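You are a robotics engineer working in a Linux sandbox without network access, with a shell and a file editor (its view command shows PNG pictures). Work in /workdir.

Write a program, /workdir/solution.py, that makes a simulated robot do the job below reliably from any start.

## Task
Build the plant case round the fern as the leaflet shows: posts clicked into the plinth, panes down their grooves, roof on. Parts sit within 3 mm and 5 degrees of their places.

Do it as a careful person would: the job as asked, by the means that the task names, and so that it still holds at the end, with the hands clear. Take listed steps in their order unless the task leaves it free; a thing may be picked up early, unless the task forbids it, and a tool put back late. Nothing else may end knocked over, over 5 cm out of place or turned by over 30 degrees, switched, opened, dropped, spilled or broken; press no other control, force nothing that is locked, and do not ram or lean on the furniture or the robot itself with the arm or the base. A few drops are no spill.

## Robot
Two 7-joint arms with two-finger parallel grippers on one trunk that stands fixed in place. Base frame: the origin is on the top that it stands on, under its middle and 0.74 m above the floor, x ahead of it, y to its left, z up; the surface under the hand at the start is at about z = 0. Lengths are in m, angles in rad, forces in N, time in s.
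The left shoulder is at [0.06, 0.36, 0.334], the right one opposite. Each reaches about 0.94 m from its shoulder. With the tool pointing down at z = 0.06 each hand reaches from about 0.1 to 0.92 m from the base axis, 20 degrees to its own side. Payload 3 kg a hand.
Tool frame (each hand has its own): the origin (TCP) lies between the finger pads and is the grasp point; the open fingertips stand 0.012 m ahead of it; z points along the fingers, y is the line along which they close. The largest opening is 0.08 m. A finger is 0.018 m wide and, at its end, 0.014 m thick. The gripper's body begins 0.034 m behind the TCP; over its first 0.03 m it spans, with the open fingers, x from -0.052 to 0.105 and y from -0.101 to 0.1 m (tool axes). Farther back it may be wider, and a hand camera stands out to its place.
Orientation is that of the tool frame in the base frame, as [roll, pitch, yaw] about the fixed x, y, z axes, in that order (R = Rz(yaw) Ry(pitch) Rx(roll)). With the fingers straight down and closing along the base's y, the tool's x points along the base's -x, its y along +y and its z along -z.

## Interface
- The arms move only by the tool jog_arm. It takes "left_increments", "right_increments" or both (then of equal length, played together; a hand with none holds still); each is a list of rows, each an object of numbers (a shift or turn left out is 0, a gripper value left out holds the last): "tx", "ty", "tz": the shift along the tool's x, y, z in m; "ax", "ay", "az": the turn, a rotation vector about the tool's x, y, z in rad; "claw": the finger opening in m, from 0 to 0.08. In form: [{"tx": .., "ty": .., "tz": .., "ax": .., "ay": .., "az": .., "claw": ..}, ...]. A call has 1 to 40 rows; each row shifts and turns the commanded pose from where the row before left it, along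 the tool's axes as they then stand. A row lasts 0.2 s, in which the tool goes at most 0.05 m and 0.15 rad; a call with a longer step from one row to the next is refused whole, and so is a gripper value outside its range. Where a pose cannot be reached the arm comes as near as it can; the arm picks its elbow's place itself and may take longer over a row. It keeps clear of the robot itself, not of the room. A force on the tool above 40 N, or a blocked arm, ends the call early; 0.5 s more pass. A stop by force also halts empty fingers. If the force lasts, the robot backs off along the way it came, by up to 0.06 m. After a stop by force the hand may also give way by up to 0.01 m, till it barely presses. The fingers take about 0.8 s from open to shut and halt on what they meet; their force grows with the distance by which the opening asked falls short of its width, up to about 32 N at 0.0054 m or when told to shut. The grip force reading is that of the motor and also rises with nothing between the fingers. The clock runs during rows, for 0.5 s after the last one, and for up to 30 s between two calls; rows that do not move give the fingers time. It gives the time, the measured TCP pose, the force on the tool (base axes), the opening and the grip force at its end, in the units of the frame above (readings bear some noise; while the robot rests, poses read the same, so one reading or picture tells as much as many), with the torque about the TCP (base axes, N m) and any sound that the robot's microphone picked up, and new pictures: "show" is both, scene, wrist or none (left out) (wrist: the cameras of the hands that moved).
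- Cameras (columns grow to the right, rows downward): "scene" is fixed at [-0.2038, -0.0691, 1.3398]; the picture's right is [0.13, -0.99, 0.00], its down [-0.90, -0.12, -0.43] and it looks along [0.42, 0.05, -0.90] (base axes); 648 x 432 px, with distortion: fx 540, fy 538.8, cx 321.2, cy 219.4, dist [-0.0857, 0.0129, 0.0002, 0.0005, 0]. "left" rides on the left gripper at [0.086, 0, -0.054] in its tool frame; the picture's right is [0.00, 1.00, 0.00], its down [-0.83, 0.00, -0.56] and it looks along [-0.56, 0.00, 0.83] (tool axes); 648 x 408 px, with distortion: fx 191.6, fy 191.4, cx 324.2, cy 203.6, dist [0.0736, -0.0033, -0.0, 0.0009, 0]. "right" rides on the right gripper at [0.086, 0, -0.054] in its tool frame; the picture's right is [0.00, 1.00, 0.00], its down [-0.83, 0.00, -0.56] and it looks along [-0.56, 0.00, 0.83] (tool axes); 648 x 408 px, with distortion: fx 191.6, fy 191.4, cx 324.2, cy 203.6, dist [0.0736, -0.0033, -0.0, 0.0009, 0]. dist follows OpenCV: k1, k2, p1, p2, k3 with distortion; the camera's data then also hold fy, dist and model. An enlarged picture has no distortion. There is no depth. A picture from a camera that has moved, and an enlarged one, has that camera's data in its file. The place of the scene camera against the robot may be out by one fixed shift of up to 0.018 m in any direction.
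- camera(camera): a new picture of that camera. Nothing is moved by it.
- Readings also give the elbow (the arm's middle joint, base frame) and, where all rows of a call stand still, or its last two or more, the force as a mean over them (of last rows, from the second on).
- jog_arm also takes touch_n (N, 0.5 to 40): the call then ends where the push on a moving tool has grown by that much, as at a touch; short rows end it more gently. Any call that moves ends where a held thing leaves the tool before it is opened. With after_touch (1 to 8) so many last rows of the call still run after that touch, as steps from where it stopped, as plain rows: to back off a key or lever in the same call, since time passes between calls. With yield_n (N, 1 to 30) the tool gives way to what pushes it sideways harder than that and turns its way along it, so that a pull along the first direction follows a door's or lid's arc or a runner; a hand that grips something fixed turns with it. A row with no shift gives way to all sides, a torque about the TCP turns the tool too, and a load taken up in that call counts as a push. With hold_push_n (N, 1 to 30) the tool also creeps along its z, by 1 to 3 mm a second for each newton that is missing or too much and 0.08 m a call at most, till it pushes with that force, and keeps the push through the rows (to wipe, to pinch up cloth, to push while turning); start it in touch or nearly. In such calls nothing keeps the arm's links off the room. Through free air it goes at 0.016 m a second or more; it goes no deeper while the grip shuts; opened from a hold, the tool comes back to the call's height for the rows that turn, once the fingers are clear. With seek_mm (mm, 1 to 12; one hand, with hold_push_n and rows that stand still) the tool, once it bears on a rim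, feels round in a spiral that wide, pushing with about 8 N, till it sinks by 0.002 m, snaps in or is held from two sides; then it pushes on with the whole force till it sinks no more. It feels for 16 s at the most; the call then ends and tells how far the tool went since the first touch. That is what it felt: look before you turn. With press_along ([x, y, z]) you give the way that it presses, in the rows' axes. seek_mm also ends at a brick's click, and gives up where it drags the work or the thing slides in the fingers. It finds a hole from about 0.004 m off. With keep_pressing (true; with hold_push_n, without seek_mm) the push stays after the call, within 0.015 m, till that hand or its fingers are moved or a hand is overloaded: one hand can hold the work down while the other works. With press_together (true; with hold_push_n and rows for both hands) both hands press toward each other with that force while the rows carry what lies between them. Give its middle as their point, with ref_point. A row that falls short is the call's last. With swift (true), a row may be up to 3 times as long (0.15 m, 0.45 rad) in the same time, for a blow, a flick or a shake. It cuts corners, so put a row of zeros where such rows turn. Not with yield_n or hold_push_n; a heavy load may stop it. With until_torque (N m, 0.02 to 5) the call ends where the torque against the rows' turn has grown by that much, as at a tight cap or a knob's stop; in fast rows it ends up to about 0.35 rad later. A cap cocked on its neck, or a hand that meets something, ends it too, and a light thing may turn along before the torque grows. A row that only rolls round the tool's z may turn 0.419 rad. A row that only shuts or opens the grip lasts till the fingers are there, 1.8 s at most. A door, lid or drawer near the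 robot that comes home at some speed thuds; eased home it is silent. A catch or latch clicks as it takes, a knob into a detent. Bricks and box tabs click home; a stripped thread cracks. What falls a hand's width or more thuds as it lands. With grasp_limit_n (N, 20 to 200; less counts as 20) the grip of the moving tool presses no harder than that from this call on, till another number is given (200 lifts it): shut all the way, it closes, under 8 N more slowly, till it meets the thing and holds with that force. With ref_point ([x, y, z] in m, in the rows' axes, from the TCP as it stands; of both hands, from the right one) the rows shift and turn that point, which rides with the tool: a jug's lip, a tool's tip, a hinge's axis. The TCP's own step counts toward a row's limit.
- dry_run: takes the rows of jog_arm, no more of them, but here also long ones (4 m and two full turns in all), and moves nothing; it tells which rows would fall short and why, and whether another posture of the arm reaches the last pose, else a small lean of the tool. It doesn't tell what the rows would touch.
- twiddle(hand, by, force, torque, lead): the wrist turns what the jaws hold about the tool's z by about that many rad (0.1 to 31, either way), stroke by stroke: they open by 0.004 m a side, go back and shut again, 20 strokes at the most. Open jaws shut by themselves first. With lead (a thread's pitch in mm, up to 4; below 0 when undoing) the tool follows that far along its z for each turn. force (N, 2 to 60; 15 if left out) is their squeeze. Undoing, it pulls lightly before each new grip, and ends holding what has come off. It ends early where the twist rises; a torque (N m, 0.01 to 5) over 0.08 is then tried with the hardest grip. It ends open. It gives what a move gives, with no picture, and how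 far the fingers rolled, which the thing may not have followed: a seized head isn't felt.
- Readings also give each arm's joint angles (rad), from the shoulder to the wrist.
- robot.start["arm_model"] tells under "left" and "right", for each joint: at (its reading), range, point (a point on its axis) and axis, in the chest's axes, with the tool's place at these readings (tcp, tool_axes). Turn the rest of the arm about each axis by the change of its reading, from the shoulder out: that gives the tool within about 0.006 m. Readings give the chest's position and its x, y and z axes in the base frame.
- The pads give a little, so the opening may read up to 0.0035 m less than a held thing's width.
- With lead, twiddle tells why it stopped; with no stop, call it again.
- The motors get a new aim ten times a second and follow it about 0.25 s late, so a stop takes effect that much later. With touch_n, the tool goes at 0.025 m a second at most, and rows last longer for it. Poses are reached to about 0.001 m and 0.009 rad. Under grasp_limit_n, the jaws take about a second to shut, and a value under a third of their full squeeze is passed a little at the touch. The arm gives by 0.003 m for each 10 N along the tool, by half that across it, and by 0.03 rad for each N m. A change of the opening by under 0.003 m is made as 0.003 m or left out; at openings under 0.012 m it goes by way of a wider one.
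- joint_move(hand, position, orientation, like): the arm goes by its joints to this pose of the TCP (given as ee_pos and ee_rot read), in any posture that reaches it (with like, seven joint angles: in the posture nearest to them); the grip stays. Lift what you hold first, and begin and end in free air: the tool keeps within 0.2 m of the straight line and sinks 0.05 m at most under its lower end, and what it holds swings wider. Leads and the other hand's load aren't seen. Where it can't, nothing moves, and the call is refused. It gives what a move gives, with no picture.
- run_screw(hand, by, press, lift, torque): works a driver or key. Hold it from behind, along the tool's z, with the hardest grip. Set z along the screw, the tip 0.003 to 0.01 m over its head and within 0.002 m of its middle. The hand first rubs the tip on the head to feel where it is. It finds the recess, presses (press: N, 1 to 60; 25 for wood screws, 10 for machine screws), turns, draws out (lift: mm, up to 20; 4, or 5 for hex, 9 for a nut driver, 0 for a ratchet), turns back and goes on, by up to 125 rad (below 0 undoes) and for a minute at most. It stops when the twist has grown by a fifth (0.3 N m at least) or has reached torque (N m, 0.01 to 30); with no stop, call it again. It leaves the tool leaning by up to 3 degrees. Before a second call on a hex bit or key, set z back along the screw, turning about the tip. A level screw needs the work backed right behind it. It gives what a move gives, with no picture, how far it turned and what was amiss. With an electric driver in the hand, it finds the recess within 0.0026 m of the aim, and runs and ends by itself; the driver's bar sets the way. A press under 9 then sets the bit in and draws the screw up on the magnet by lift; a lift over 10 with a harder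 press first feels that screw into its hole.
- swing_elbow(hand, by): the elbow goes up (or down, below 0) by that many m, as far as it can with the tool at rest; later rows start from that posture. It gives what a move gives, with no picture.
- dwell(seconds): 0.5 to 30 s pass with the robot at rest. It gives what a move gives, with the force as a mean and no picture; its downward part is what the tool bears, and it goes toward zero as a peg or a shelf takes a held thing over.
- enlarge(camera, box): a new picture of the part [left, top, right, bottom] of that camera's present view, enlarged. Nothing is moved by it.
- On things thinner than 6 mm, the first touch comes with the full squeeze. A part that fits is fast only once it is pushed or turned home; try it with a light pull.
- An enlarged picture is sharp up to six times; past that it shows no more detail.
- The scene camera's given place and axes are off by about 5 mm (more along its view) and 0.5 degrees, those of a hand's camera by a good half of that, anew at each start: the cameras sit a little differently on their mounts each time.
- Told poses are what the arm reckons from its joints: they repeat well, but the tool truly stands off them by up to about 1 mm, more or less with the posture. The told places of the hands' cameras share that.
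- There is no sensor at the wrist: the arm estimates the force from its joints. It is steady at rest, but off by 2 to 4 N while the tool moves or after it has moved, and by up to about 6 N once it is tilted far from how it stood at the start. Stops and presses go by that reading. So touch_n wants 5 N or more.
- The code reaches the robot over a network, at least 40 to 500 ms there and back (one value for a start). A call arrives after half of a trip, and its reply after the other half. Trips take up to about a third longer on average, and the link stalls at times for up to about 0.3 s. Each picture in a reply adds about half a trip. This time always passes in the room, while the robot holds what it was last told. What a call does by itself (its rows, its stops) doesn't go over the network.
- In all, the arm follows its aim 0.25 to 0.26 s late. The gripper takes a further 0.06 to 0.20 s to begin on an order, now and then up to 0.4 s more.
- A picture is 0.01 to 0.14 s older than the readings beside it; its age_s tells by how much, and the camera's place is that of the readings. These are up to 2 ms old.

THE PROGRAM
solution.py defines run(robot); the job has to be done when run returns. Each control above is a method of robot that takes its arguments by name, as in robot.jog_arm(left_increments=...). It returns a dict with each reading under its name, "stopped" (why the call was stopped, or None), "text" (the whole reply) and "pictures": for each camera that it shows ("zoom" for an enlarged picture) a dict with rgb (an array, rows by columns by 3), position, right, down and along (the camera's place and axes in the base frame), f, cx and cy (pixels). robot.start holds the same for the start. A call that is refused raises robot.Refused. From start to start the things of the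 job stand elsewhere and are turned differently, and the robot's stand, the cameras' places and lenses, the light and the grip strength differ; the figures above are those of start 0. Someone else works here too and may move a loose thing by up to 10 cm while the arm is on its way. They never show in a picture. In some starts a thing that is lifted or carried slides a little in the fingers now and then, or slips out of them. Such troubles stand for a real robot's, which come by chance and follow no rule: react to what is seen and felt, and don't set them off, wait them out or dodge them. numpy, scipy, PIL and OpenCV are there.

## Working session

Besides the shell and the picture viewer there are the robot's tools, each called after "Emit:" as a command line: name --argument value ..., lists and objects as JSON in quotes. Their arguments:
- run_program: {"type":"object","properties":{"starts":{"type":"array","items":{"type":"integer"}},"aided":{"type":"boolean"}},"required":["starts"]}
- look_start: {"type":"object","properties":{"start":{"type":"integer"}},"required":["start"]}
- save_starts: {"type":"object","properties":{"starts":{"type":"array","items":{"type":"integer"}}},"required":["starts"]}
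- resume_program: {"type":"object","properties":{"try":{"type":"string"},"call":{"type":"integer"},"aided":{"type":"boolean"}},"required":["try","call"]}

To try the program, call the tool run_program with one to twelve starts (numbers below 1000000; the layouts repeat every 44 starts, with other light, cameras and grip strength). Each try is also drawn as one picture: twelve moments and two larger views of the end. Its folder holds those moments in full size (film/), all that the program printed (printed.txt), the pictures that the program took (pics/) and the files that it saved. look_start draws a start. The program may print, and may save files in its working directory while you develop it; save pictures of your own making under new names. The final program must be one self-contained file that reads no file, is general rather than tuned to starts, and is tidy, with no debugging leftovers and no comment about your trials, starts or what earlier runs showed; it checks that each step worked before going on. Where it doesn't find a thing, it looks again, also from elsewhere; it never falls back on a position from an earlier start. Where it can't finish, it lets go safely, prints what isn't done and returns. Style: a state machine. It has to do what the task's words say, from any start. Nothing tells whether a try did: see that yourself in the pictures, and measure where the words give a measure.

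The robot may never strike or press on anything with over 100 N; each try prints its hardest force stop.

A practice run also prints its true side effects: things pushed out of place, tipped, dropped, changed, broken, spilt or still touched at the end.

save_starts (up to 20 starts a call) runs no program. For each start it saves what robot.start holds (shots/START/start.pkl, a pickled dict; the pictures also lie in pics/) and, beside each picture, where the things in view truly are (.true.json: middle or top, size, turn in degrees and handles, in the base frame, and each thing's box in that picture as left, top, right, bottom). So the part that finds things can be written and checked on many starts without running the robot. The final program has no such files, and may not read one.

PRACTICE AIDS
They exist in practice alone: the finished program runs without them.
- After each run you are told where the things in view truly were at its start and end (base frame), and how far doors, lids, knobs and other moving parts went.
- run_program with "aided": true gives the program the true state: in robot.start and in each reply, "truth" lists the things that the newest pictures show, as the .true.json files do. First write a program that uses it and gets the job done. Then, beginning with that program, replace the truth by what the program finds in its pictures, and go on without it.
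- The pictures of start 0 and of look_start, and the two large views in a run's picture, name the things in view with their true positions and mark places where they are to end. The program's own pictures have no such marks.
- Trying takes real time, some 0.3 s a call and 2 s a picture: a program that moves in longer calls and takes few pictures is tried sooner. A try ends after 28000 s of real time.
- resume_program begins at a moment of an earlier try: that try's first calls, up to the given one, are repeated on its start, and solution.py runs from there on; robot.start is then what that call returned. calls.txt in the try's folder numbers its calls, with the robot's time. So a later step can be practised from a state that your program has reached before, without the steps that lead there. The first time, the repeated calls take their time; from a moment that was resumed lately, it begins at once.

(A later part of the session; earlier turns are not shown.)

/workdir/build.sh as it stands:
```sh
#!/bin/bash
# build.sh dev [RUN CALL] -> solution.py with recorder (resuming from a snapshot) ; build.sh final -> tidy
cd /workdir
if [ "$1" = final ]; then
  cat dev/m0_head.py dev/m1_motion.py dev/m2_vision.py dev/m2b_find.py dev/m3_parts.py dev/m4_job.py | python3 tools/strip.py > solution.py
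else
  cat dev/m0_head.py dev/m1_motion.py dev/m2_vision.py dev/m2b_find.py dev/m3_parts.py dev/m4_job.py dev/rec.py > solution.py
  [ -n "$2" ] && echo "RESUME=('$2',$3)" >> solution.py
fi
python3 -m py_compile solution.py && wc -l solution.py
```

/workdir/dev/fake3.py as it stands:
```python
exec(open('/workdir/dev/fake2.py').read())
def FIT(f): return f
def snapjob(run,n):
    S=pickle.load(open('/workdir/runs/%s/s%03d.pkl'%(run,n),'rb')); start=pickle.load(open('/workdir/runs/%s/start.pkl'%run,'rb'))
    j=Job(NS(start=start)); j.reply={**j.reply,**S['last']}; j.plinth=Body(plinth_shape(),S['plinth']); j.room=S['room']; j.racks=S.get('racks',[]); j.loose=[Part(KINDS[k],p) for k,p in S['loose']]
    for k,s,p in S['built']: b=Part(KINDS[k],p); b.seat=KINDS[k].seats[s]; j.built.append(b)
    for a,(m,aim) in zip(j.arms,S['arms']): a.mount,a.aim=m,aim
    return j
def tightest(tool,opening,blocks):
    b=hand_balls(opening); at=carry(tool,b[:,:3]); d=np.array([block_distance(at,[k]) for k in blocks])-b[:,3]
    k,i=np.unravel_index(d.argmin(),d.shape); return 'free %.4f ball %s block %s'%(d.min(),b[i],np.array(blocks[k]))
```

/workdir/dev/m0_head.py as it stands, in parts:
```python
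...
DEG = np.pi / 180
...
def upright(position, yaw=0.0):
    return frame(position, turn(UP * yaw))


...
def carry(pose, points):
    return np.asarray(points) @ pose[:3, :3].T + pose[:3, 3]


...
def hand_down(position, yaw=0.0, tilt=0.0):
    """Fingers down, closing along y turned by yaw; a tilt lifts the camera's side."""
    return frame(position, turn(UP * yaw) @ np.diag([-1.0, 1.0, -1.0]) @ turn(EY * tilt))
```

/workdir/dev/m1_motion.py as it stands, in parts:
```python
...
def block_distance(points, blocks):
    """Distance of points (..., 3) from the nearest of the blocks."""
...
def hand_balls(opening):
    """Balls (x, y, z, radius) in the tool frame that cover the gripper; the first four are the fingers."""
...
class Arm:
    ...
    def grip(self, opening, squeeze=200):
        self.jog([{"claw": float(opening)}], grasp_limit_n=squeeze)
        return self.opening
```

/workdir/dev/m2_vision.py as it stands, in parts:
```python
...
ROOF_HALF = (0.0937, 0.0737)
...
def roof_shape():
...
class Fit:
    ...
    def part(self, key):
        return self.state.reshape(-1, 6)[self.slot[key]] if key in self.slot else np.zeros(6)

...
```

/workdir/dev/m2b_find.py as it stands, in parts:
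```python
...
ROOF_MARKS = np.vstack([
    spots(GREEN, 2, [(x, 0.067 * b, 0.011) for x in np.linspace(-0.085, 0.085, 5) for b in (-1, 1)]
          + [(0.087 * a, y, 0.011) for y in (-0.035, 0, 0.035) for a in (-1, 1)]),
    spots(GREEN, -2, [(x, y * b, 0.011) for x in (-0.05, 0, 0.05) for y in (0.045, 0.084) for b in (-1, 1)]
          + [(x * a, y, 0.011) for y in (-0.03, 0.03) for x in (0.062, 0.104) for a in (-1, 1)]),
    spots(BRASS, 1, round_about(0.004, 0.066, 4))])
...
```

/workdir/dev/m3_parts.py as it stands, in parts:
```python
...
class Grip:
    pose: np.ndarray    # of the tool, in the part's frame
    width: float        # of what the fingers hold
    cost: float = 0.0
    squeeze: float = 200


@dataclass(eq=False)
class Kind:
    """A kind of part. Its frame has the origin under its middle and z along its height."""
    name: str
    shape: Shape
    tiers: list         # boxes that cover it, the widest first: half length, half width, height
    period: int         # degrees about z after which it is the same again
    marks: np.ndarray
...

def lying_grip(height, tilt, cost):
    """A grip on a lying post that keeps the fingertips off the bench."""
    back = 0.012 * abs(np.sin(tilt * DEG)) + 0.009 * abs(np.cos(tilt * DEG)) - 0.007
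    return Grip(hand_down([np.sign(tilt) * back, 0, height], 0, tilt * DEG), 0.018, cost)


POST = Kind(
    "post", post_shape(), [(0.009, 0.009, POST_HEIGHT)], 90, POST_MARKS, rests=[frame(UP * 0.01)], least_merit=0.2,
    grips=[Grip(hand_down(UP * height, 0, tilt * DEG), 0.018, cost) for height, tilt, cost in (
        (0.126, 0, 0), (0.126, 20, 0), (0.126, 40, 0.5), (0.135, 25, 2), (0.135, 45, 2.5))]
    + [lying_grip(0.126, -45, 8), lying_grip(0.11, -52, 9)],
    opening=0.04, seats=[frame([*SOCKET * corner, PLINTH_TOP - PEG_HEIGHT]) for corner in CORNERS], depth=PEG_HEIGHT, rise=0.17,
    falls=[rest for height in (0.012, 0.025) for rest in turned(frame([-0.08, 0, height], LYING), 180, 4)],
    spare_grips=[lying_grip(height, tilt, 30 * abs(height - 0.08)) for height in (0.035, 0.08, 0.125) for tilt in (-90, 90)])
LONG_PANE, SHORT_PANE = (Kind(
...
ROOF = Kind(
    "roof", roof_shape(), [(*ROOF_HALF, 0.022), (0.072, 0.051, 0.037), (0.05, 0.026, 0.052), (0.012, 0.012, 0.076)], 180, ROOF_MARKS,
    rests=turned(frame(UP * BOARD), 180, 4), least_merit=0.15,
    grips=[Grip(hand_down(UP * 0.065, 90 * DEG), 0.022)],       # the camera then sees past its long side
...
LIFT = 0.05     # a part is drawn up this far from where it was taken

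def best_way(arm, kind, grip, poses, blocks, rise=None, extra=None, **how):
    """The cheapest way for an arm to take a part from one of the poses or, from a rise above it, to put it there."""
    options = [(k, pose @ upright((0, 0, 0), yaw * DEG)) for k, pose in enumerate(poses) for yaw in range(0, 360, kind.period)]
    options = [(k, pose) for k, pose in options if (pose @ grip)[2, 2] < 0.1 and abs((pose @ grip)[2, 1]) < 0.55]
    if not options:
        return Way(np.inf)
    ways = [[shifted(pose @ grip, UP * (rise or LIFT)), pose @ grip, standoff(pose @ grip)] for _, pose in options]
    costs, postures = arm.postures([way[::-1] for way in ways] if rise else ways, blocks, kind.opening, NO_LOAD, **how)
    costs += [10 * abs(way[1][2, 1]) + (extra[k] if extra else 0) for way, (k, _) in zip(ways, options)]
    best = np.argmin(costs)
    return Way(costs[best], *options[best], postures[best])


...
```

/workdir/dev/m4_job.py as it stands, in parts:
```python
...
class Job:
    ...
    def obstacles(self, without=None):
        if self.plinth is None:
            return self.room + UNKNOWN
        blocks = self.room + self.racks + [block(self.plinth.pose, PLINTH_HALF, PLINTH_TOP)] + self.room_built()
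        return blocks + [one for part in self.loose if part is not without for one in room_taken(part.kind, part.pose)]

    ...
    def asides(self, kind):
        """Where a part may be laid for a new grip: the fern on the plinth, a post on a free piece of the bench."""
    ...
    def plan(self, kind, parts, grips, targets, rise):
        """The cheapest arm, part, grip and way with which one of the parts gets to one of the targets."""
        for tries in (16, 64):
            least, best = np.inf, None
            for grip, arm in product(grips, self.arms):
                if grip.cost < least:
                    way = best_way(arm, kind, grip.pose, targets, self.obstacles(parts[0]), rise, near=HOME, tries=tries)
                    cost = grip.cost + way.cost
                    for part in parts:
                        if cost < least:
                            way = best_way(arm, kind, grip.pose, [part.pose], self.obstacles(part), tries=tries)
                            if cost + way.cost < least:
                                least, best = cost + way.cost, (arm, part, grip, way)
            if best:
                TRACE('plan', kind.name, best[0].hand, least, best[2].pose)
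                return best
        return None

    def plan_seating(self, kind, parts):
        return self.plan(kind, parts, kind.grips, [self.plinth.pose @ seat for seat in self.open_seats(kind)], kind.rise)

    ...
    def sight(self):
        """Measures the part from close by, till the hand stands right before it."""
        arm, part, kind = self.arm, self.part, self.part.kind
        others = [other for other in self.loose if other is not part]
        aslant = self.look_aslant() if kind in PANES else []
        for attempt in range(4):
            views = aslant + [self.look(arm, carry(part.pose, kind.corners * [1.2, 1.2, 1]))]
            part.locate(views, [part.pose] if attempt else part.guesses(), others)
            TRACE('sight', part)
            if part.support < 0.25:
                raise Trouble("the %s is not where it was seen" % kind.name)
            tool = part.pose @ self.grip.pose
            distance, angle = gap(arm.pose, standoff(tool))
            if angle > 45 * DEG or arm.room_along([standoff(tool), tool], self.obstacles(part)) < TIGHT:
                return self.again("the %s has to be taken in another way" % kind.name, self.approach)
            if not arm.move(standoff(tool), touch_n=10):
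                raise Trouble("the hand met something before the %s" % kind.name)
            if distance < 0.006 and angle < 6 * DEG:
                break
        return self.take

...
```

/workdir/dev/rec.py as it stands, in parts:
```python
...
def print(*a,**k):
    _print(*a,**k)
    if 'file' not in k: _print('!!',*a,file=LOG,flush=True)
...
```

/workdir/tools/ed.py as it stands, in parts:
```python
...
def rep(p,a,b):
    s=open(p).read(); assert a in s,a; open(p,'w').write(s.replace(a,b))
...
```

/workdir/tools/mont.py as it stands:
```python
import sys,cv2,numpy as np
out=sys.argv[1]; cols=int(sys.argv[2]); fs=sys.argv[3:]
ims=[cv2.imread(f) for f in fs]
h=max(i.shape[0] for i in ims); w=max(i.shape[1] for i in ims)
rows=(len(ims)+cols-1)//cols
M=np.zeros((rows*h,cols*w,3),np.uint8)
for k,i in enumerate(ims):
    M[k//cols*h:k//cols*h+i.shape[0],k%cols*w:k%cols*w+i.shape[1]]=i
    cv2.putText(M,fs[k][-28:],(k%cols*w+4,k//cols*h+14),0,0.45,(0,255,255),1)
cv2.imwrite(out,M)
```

```bash
cd /workdir && cat > /tmp/t1.py <<'E'
exec(open('/workdir/dev/fake3.py').read())
j=snapjob('023_start24',191)
p=[p for p in j.loose if p.kind is POST][0]
print(p.pose.round(3))
for g in POST.grips+POST.spare_grips:
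  for yaw in range(0,360,90):
    pose=p.pose@upright((0,0,0),yaw*DEG); t=pose@g.pose
    if t[2,2]<0.1 and abs(t[2,1])<0.55:
        print(g.pose[:3,3].round(3),yaw,'z',t[:3,2].round(2),'tcp',t[:3,3].round(3),tightest(t,0.04,j.obstacles(p)), 'lowest',(carry(t,hand_balls(.04)[:,:3])[:,2]-hand_balls(.04)[:,3]).min().round(4))
E
python3 /tmp/t1.py; python3 tools/mont.py view/m1.png 1 runs/023_start24/film/11_506s.png
```

```text
[[ 0.014  0.319  0.948  0.349]
 [-0.022  0.948 -0.319  0.231]
 [-1.    -0.016  0.02   0.008]
 [ 0.     0.     0.     1.   ]]
[0.    0.    0.126] 0 z [-0.95  0.32 -0.02] tcp [0.468 0.19  0.01 ] free -0.0611 ball [ 0.     0.    -0.145  0.048] block [ 0.598 -0.081  0.     0.11   0.29   0.     0.     0.045] lowest -0.0504
[0.    0.    0.126] 180 z [-0.95  0.32 -0.02] tcp [0.468 0.19  0.01 ] free -0.0611 ball [ 0.     0.    -0.145  0.048] block [ 0.598 -0.081  0.     0.11   0.29   0.     0.     0.045] lowest -0.0966
[0.    0.    0.126] 180 z [-0.89  0.29 -0.36] tcp [0.468 0.19  0.01 ] free -0.1090 ball [ 0.     0.    -0.145  0.048] block [ 0.644 -0.081  0.     0.11   0.29   0.     0.     0.135] lowest -0.0704
[0.    0.    0.126] 180 z [-0.72  0.23 -0.66] tcp [0.468 0.19  0.01 ] free -0.0774 ball [ 0.     0.    -0.145  0.048] block [ 0.644 -0.081  0.     0.11   0.29   0.     0.     0.135] lowest -0.0371
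[0.    0.    0.135] 180 z [-0.85  0.28 -0.44] tcp [0.477 0.188 0.01 ] free -0.1088 ball [ 0.     0.    -0.145  0.048] block [ 0.644 -0.081  0.     0.11   0.29   0.     0.     0.135] lowest -0.0624
[0.    0.    0.135] 180 z [-0.66  0.21 -0.72] tcp [0.477 0.188 0.01 ] free -0.0681 ball [ 0.     0.    -0.145  0.048] block [ 0.644 -0.081  0.     0.11   0.29   0.     0.     0.135] lowest -0.028
[-0.008  0.     0.126] 0 z [-0.66  0.21 -0.72] tcp [0.468 0.191 0.018] free -0.0604 ball [ 0.     0.    -0.145  0.048] block [ 0.644 -0.081  0.     0.11   0.29   0.     0.     0.135] lowest 0.0054
[-0.008  0.     0.11 ] 0 z [-0.57  0.18 -0.8 ] tcp [0.453 0.196 0.018] free -0.0491 ball [ 0.     0.    -0.145  0.048] block [ 0.644 -0.081  0.     0.11   0.29   0.     0.     0.135] lowest 0.005
[-0.005  0.     0.035] 0 z [ 0.01 -0.02 -1.  ] tcp [0.382 0.22  0.013] free -0.0147 ball [ 0.     0.08  -0.056  0.025] block [0.423 0.324 2.561 0.05  0.026 0.    0.    0.059] lowest -0.0001
[0.005 0.    0.035] 180 z [ 0.01 -0.02 -1.  ] tcp [0.382 0.22  0.013] free -0.0147 ball [ 0.    -0.08  -0.056  0.025] block [0.423 0.324 2.561 0.05  0.026 0.    0.    0.059] lowest -0.0001
[-0.005  0.     0.08 ] 0 z [ 0.01 -0.02 -1.  ] tcp [0.425 0.205 0.014] free -0.0155 ball [ 0.     0.08  -0.056  0.025] block [0.423 0.324 2.561 0.05  0.026 0.    0.    0.059] lowest 0.0008
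[0.005 0.    0.08 ] 180 z [ 0.01 -0.02 -1.  ] tcp [0.425 0.205 0.014] free -0.0164 ball [ 0.086  0.    -0.06   0.022] block [ 0.621 -0.081  0.     0.11   0.29   0.     0.     0.09 ] lowest 0.0008
[-0.005  0.     0.125] 0 z [ 0.01 -0.02 -1.  ] tcp [0.467 0.191 0.015] free -0.0154 ball [-0.037  0.    -0.072  0.025] block [ 0.621 -0.081  0.     0.11   0.29   0.     0.     0.09 ] lowest 0.0017
[0.005 0.    0.125] 180 z [ 0.01 -0.02 -1.  ] tcp [0.467 0.191 0.015] free -0.0361 ball [ 0.086  0.    -0.06   0.022] block [ 0.644 -0.081  0.     0.11   0.29   0.     0.     0.135] lowest 0.0017
```

View /workdir/view/m1.png

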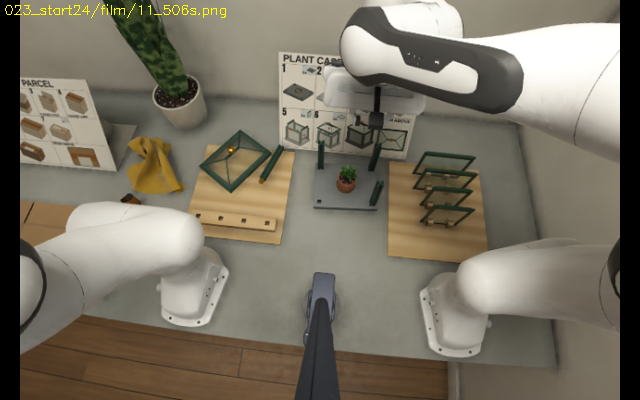

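```bash
cd /workdir && cat tools/ed.py && cat > /tmp/e1.py <<'E'
exec(open('/workdir/tools/ed.py').read())
rep(P,'''    squeeze: float = 200


@dataclass(eq=False)
class Kind:''','''    squeeze: float = 200
    skew: float = 0.0   # the hand comes turned by this much, and the closing fingers turn the part

    @property
    def open_pose(self):
        return self.pose @ upright((0, 0, 0), self.skew * DEG)


@dataclass(eq=False)
class Kind:''')
rep(P,'''def lying_grip(height, tilt, cost):
    """A grip on a lying post that keeps the fingertips off the bench."""
    back = 0.012 * abs(np.sin(tilt * DEG)) + 0.009 * abs(np.cos(tilt * DEG)) - 0.007
    return Grip(hand_down([np.sign(tilt) * back, 0, height], 0, tilt * DEG), 0.018, cost)
''','''def lying_grip(height, tilt, cost, skew=0.0, spare=0.002):
    """A grip on a lying post that keeps the fingertips off the bench."""
    back = 0.012 * abs(np.sin(tilt * DEG)) + 0.009 * abs(np.cos(tilt * DEG)) - 0.009 + spare
    return Grip(hand_down([np.sign(tilt) * back, 0, height], 0, tilt * DEG), 0.018, cost, skew=skew)
''')
rep(P,'''    spare_grips=[lying_grip(height, tilt, 30 * abs(height - 0.08)) for height in (0.035, 0.08, 0.125) for tilt in (-90, 90)])''',
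'''    spare_grips=[lying_grip(height, tilt, 30 * abs(height - 0.08) + abs(skew) / 8 + 300 * spare, skew, spare)
                 for spare, skew, height, tilt in product((0.002, 0.008), (0, -28, 28), (0.08, 0.125, 0.028), (-90, 90))])''')
rep(P,'''    "roof", roof_shape(), [(*ROOF_HALF, 0.022), (0.072, 0.051, 0.037), (0.05, 0.026, 0.052), (0.012, 0.012, 0.076)], 180, ROOF_MARKS,
''','''    "roof", roof_shape(), [(0.094 - 0.0125 * k, 0.074 - 0.014 * k, 0.018 + 0.008 * k) for k in range(5)] + [(0.012, 0.012, 0.076)],
    180, ROOF_MARKS,
''')
rep(J,"way = best_way(arm, kind, grip.pose, [part.pose], self.obstacles(part), tries=tries)","way = best_way(arm, kind, grip.open_pose, [part.pose], self.obstacles(part), tries=tries)")
rep(J,'''            tool = part.pose @ self.grip.pose
            distance''','''            tool = part.pose @ self.grip.open_pose
            distance''')
rep(J,'''        tool = part.pose @ self.grip.pose
        if not any''','''        tool = part.pose @ self.grip.open_pose
        if not any''')
E
python3 /tmp/e1.py && cat dev/fake2.py && cat > /tmp/t1.py <<'E'
exec(open('/workdir/dev/fake3.py').read())
import time
for n in (191,207):
    j=snapjob('023_start24',n)
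    p=[p for p in j.loose if p.kind is POST][0]
    t=time.time(); a=j.plan_seating(POST,[p]); print('seat',a,time.time()-t)
    j.part=None
    t=time.time(); A=j.asides(POST); print(len(A),time.time()-t)
    t=time.time(); a=j.plan(POST,[p],POST.spare_grips,A,LIFT); print(a and (a[0].hand,a[2],a[3].cost),time.time()-t)
E
python3 /tmp/t1.py
```

```text
def sub(p,a,b,new):
    s=open(p).read(); i=s.index(a); j=s.index(b,i) if b else len(s); open(p,'w').write(s[:i]+new+s[j:])
def rep(p,a,b):
    s=open(p).read(); assert a in s,a; open(p,'w').write(s.replace(a,b))
H='/workdir/dev/m0_head.py'; M='/workdir/dev/m1_motion.py'; V='/workdir/dev/m2_vision.py'; F='/workdir/dev/m2b_find.py'; J='/workdir/dev/m4_job.py'; P='/workdir/dev/m3_parts.py'; R='/workdir/dev/rec.py'
import pickle,time,sys,json
for m in ('m0_head','m1_motion','m2_vision','m2b_find','m3_parts','m4_job'): exec(open('/workdir/dev/%s.py'%m).read())
np.set_printoptions(precision=3,suppress=True,linewidth=170)
from types import SimpleNamespace as NS
def TRACE(*a): pass
NM={'potted button fern':FERN,'corner post':POST,'hipped roof':ROOF,'long pane':LONG_PANE,'short pane':SHORT_PANE}
def truth(i):
    th={}
    for c in ['scene','left','right']:
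        for t in json.load(open(f'/workdir/shots/{i}/pics/000_{c}.true.json'))['things']:
            th.setdefault(t['name'],{})[tuple(t['centre'])]=t
    return {k:list(v.values()) for k,v in th.items()}
def fakejob(i):
    j=Job(NS(start=pickle.load(open(f'/workdir/shots/{i}/start.pkl','rb')))); th=truth(i); j.th=th
    for a in j.arms: j.reply[a.hand+'_joint angles']=PARKED.tolist()
    tp=lambda t: upright([*t['centre'][:2],t['foot_top_z'][0]],t['yaw']*DEG)
    j.plinth=Body(plinth_shape(),tp(th['slate plinth'][0])); l=th['case leaflet'][0]['centre']
    j.room=leaflet_blocks(l[0]-.088,l[1],LEAFLET_HALF+.08)+[block(frame([0.65, max(0.55, th['hipped roof'][0]['centre'][1] + 0.23), 0]), (0.05, 0.07), 0.6, radius=0.085)]
    for n,k in NM.items():
        for t in th.get(n,[]):
            pose=tp(t)
            if k is FERN and t['tilt']>30: pose=upright(t['centre'],(t['yaw']-90)*DEG)@frame(rotation=turn(EY*t['tilt']*DEG))@frame(-EZ*.0505)
            j.loose.append(Part(k,pose))
    return j
seat None 4.61547064781189
24 0.3879415988922119
None 71.78940558433533
seat None 4.293297052383423
24 0.34670042991638184
None 65.92186713218689
```

```bash
cd /workdir && cat > /tmp/t1.py <<'E'
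exec(open('/workdir/dev/fake3.py').read())
j=snapjob('023_start24',191)
p=[p for p in j.loose if p.kind is POST][0]
for g in POST.spare_grips:
  for yaw in range(0,360,90):
    pose=p.pose@upright((0,0,0),yaw*DEG); t=pose@g.open_pose
    if t[2,2]<-0.8 and abs(t[2,1])<0.55:
        print(g.pose[:3,3].round(3),g.skew,yaw,'tcp',t[:3,3].round(3),tightest(t,0.04,j.obstacles(p)))
E
python3 /tmp/t1.py
```

```text
[-0.005  0.     0.08 ] 0 0 tcp [0.425 0.205 0.014] free -0.0132 ball [ 0.     0.08  -0.056  0.025] block [0.423 0.324 2.561 0.044 0.018 0.    0.    0.057]
[0.005 0.    0.08 ] 0 180 tcp [0.425 0.205 0.014] free -0.0164 ball [ 0.086  0.    -0.06   0.022] block [ 0.621 -0.081  0.     0.11   0.29   0.     0.     0.09 ]
[-0.005  0.     0.125] 0 0 tcp [0.467 0.191 0.015] free -0.0154 ball [-0.037  0.    -0.072  0.025] block [ 0.621 -0.081  0.     0.11   0.29   0.     0.     0.09 ]
[0.005 0.    0.125] 0 180 tcp [0.467 0.191 0.015] free -0.0361 ball [ 0.086  0.    -0.06   0.022] block [ 0.644 -0.081  0.     0.11   0.29   0.     0.     0.135]
[-0.005  0.     0.028] 0 0 tcp [0.375 0.222 0.013] free -0.0100 ball [-0.012  0.094 -0.042  0.009] block [0.423 0.324 2.561 0.044 0.018 0.    0.    0.057]
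[0.005 0.    0.028] 0 180 tcp [0.375 0.222 0.013] free -0.0100 ball [ 0.012 -0.094 -0.042  0.009] block [0.423 0.324 2.561 0.044 0.018 0.    0.    0.057]
[-0.005  0.     0.08 ] -28 0 tcp [0.425 0.205 0.014] free -0.0064 ball [-0.012  0.094 -0.042  0.009] block [0.423 0.324 2.561 0.044 0.018 0.    0.    0.057]
[0.005 0.    0.08 ] -28 180 tcp [0.425 0.205 0.014] free -0.0103 ball [ 0.086  0.    -0.06   0.022] block [ 0.621 -0.081  0.     0.11   0.29   0.     0.     0.09 ]
[-0.005  0.     0.125] -28 0 tcp [0.467 0.191 0.015] free -0.0169 ball [-0.037  0.    -0.072  0.025] block [ 0.621 -0.081  0.     0.11   0.29   0.     0.     0.09 ]
[0.005 0.    0.125] -28 180 tcp [0.467 0.191 0.015] free -0.0248 ball [ 0.086  0.    -0.06   0.022] block [ 0.621 -0.081  0.     0.11   0.29   0.     0.     0.09 ]
[-0.005  0.     0.028] -28 0 tcp [0.375 0.222 0.013] free -0.0050 ball [-0.012  0.094 -0.042  0.009] block [0.423 0.324 2.561 0.057 0.032 0.    0.    0.049]
[0.005 0.    0.028] -28 180 tcp [0.375 0.222 0.013] free -0.0050 ball [ 0.012 -0.094 -0.042  0.009] block [0.423 0.324 2.561 0.057 0.032 0.    0.    0.049]
[-0.005  0.     0.08 ] 28 0 tcp [0.425 0.205 0.014] free -0.0110 ball [0.    0.026 0.003 0.01 ] block [0.423 0.324 2.561 0.094 0.074 0.    0.    0.026]
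[0.005 0.    0.08 ] 28 180 tcp [0.425 0.205 0.014] free -0.0110 ball [ 0.    -0.026  0.003  0.01 ] block [0.423 0.324 2.561 0.094 0.074 0.    0.    0.026]
[-0.005  0.     0.125] 28 0 tcp [0.467 0.191 0.015] free -0.0082 ball [0.    0.026 0.003 0.01 ] block [ 0.598 -0.081  0.     0.11   0.29   0.     0.     0.045]
[0.005 0.    0.125] 28 180 tcp [0.467 0.191 0.015] free -0.0347 ball [ 0.086  0.    -0.06   0.022] block [ 0.621 -0.081  0.     0.11   0.29   0.     0.     0.09 ]
[-0.005  0.     0.028] 28 0 tcp [0.375 0.222 0.013] free -0.0102 ball [ 0.012  0.094 -0.042  0.009] block [0.423 0.324 2.561 0.044 0.018 0.    0.    0.057]
[0.005 0.    0.028] 28 180 tcp [0.375 0.222 0.013] free -0.0102 ball [-0.012 -0.094 -0.042  0.009] block [0.423 0.324 2.561 0.044 0.018 0.    0.    0.057]
[-0.011  0.     0.08 ] 0 0 tcp [0.425 0.205 0.02 ] free -0.0109 ball [0.    0.026 0.003 0.01 ] block [0.423 0.324 2.561 0.094 0.074 0.    0.    0.026]
[0.011 0.    0.08 ] 0 180 tcp [0.425 0.205 0.02 ] free -0.0163 ball [ 0.086  0.    -0.06   0.022] block [ 0.621 -0.081  0.     0.11   0.29   0.     0.     0.09 ]
[-0.011  0.     0.125] 0 0 tcp [0.467 0.191 0.021] free -0.0146 ball [-0.037  0.    -0.072  0.025] block [ 0.621 -0.081  0.     0.11   0.29   0.     0.     0.09 ]
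[0.011 0.    0.125] 0 180 tcp [0.467 0.191 0.021] free -0.0360 ball [ 0.086  0.    -0.06   0.022] block [ 0.644 -0.081  0.     0.11   0.29   0.     0.     0.135]
[-0.011  0.     0.028] 0 0 tcp [0.375 0.222 0.019] free -0.0065 ball [-0.012  0.094 -0.042  0.009] block [0.423 0.324 2.561 0.044 0.018 0.    0.    0.057]
[0.011 0.    0.028] 0 180 tcp [0.375 0.222 0.019] free -0.0065 ball [ 0.012 -0.094 -0.042  0.009] block [0.423 0.324 2.561 0.044 0.018 0.    0.    0.057]
[-0.011  0.     0.08 ] -28 0 tcp [0.425 0.205 0.02 ] free -0.0053 ball [-0.012  0.094 -0.042  0.009] block [0.423 0.324 2.561 0.044 0.018 0.    0.    0.057]
[0.011 0.    0.08 ] -28 180 tcp [0.425 0.205 0.02 ] free -0.0101 ball [ 0.086  0.    -0.06   0.022] block [ 0.621 -0.081  0.     0.11   0.29   0.     0.     0.09 ]
[-0.011  0.     0.125] -28 0 tcp [0.467 0.191 0.021] free -0.0161 ball [-0.037  0.    -0.072  0.025] block [ 0.621 -0.081  0.     0.11   0.29   0.     0.     0.09 ]
[0.011 0.    0.125] -28 180 tcp [0.467 0.191 0.021] free -0.0247 ball [ 0.086  0.    -0.06   0.022] block [ 0.621 -0.081  0.     0.11   0.29   0.     0.     0.09 ]
[-0.011  0.     0.028] -28 0 tcp [0.375 0.222 0.019] free 0.0007 ball [-0.012  0.094 -0.042  0.009] block [0.423 0.324 2.561 0.057 0.032 0.    0.    0.049]
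[0.011 0.    0.028] -28 180 tcp [0.375 0.222 0.019] free 0.0007 ball [ 0.012 -0.094 -0.042  0.009] block [0.423 0.324 2.561 0.057 0.032 0.    0.    0.049]
[-0.011  0.     0.08 ] 28 0 tcp [0.425 0.205 0.02 ] free -0.0111 ball [0.    0.026 0.003 0.01 ] block [0.423 0.324 2.561 0.094 0.074 0.    0.    0.026]
[0.011 0.    0.08 ] 28 180 tcp [0.425 0.205 0.02 ] free -0.0111 ball [ 0.    -0.026  0.003  0.01 ] block [0.423 0.324 2.561 0.094 0.074 0.    0.    0.026]
[-0.011  0.     0.125] 28 0 tcp [0.467 0.191 0.021] free -0.0082 ball [0.    0.026 0.003 0.01 ] block [ 0.598 -0.081  0.     0.11   0.29   0.     0.     0.045]
[0.011 0.    0.125] 28 180 tcp [0.467 0.191 0.021] free -0.0287 ball [ 0.086  0.    -0.06   0.022] block [ 0.621 -0.081  0.     0.11   0.29   0.     0.     0.09 ]
[-0.011  0.     0.028] 28 0 tcp [0.375 0.222 0.019] free -0.0060 ball [ 0.012  0.094 -0.042  0.009] block [0.423 0.324 2.561 0.044 0.018 0.    0.    0.057]
[0.011 0.    0.028] 28 180 tcp [0.375 0.222 0.019] free -0.0060 ball [-0.012 -0.094 -0.042  0.009] block [0.423 0.324 2.561 0.044 0.018 0.    0.    0.057]
```

```bash
cd /workdir && cat > /tmp/e1.py <<'E'
exec(open('/workdir/tools/ed.py').read())
rep(P,'''    options = [(k, pose) for k, pose in options if (pose @ grip)[2, 2] < 0.1 and abs((pose @ grip)[2, 1]) < 0.55]
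''','''    options = [(k, pose) for k, pose in options if hand_fits(pose @ grip, kind.opening, blocks)]
''')
rep(P,'''def best_way(''','''def hand_fits(tool, opening, blocks):
    """Whether the hand has room at a pose, with its fingers closing about level and not pointing up."""
    balls = hand_balls(opening)
    return tool[2, 2] < 0.1 and abs(tool[2, 1]) < 0.55 and (block_distance(carry(tool, balls[:, :3]), blocks) > balls[:, 3]).all()


def best_way(''')
rep(J,'''                if grip.cost < least:
                    way =''','''                if grip.cost < least and any(hand_fits(part.pose @ upright((0, 0, 0), yaw * DEG) @ grip.open_pose, kind.opening, self.obstacles(part))
                                             for part in parts for yaw in range(0, 360, kind.period)):
                    way =''')
E
python3 /tmp/e1.py; cat > /tmp/t1.py <<'E'
exec(open('/workdir/dev/fake3.py').read())
import time
for n in (191,207):
    j=snapjob('023_start24',n)
    p=[p for p in j.loose if p.kind is POST][0]
    t=time.time(); a=j.plan_seating(POST,[p]); print('seat',a,time.time()-t)
    j.part=None
    t=time.time(); A=j.asides(POST); print(len(A),time.time()-t)
    t=time.time(); a=j.plan(POST,[p],POST.spare_grips,A,LIFT); print(a and (a[0].hand,a[2],a[3].cost),time.time()-t)
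E
python3 /tmp/t1.py; ./build.sh dev
```

```text
seat None 0.05846428871154785
24 0.34015417098999023
None 3.2328596115112305
seat None 0.06845331192016602
24 0.429516077041626
None 0.39768552780151367
1759 solution.py
```

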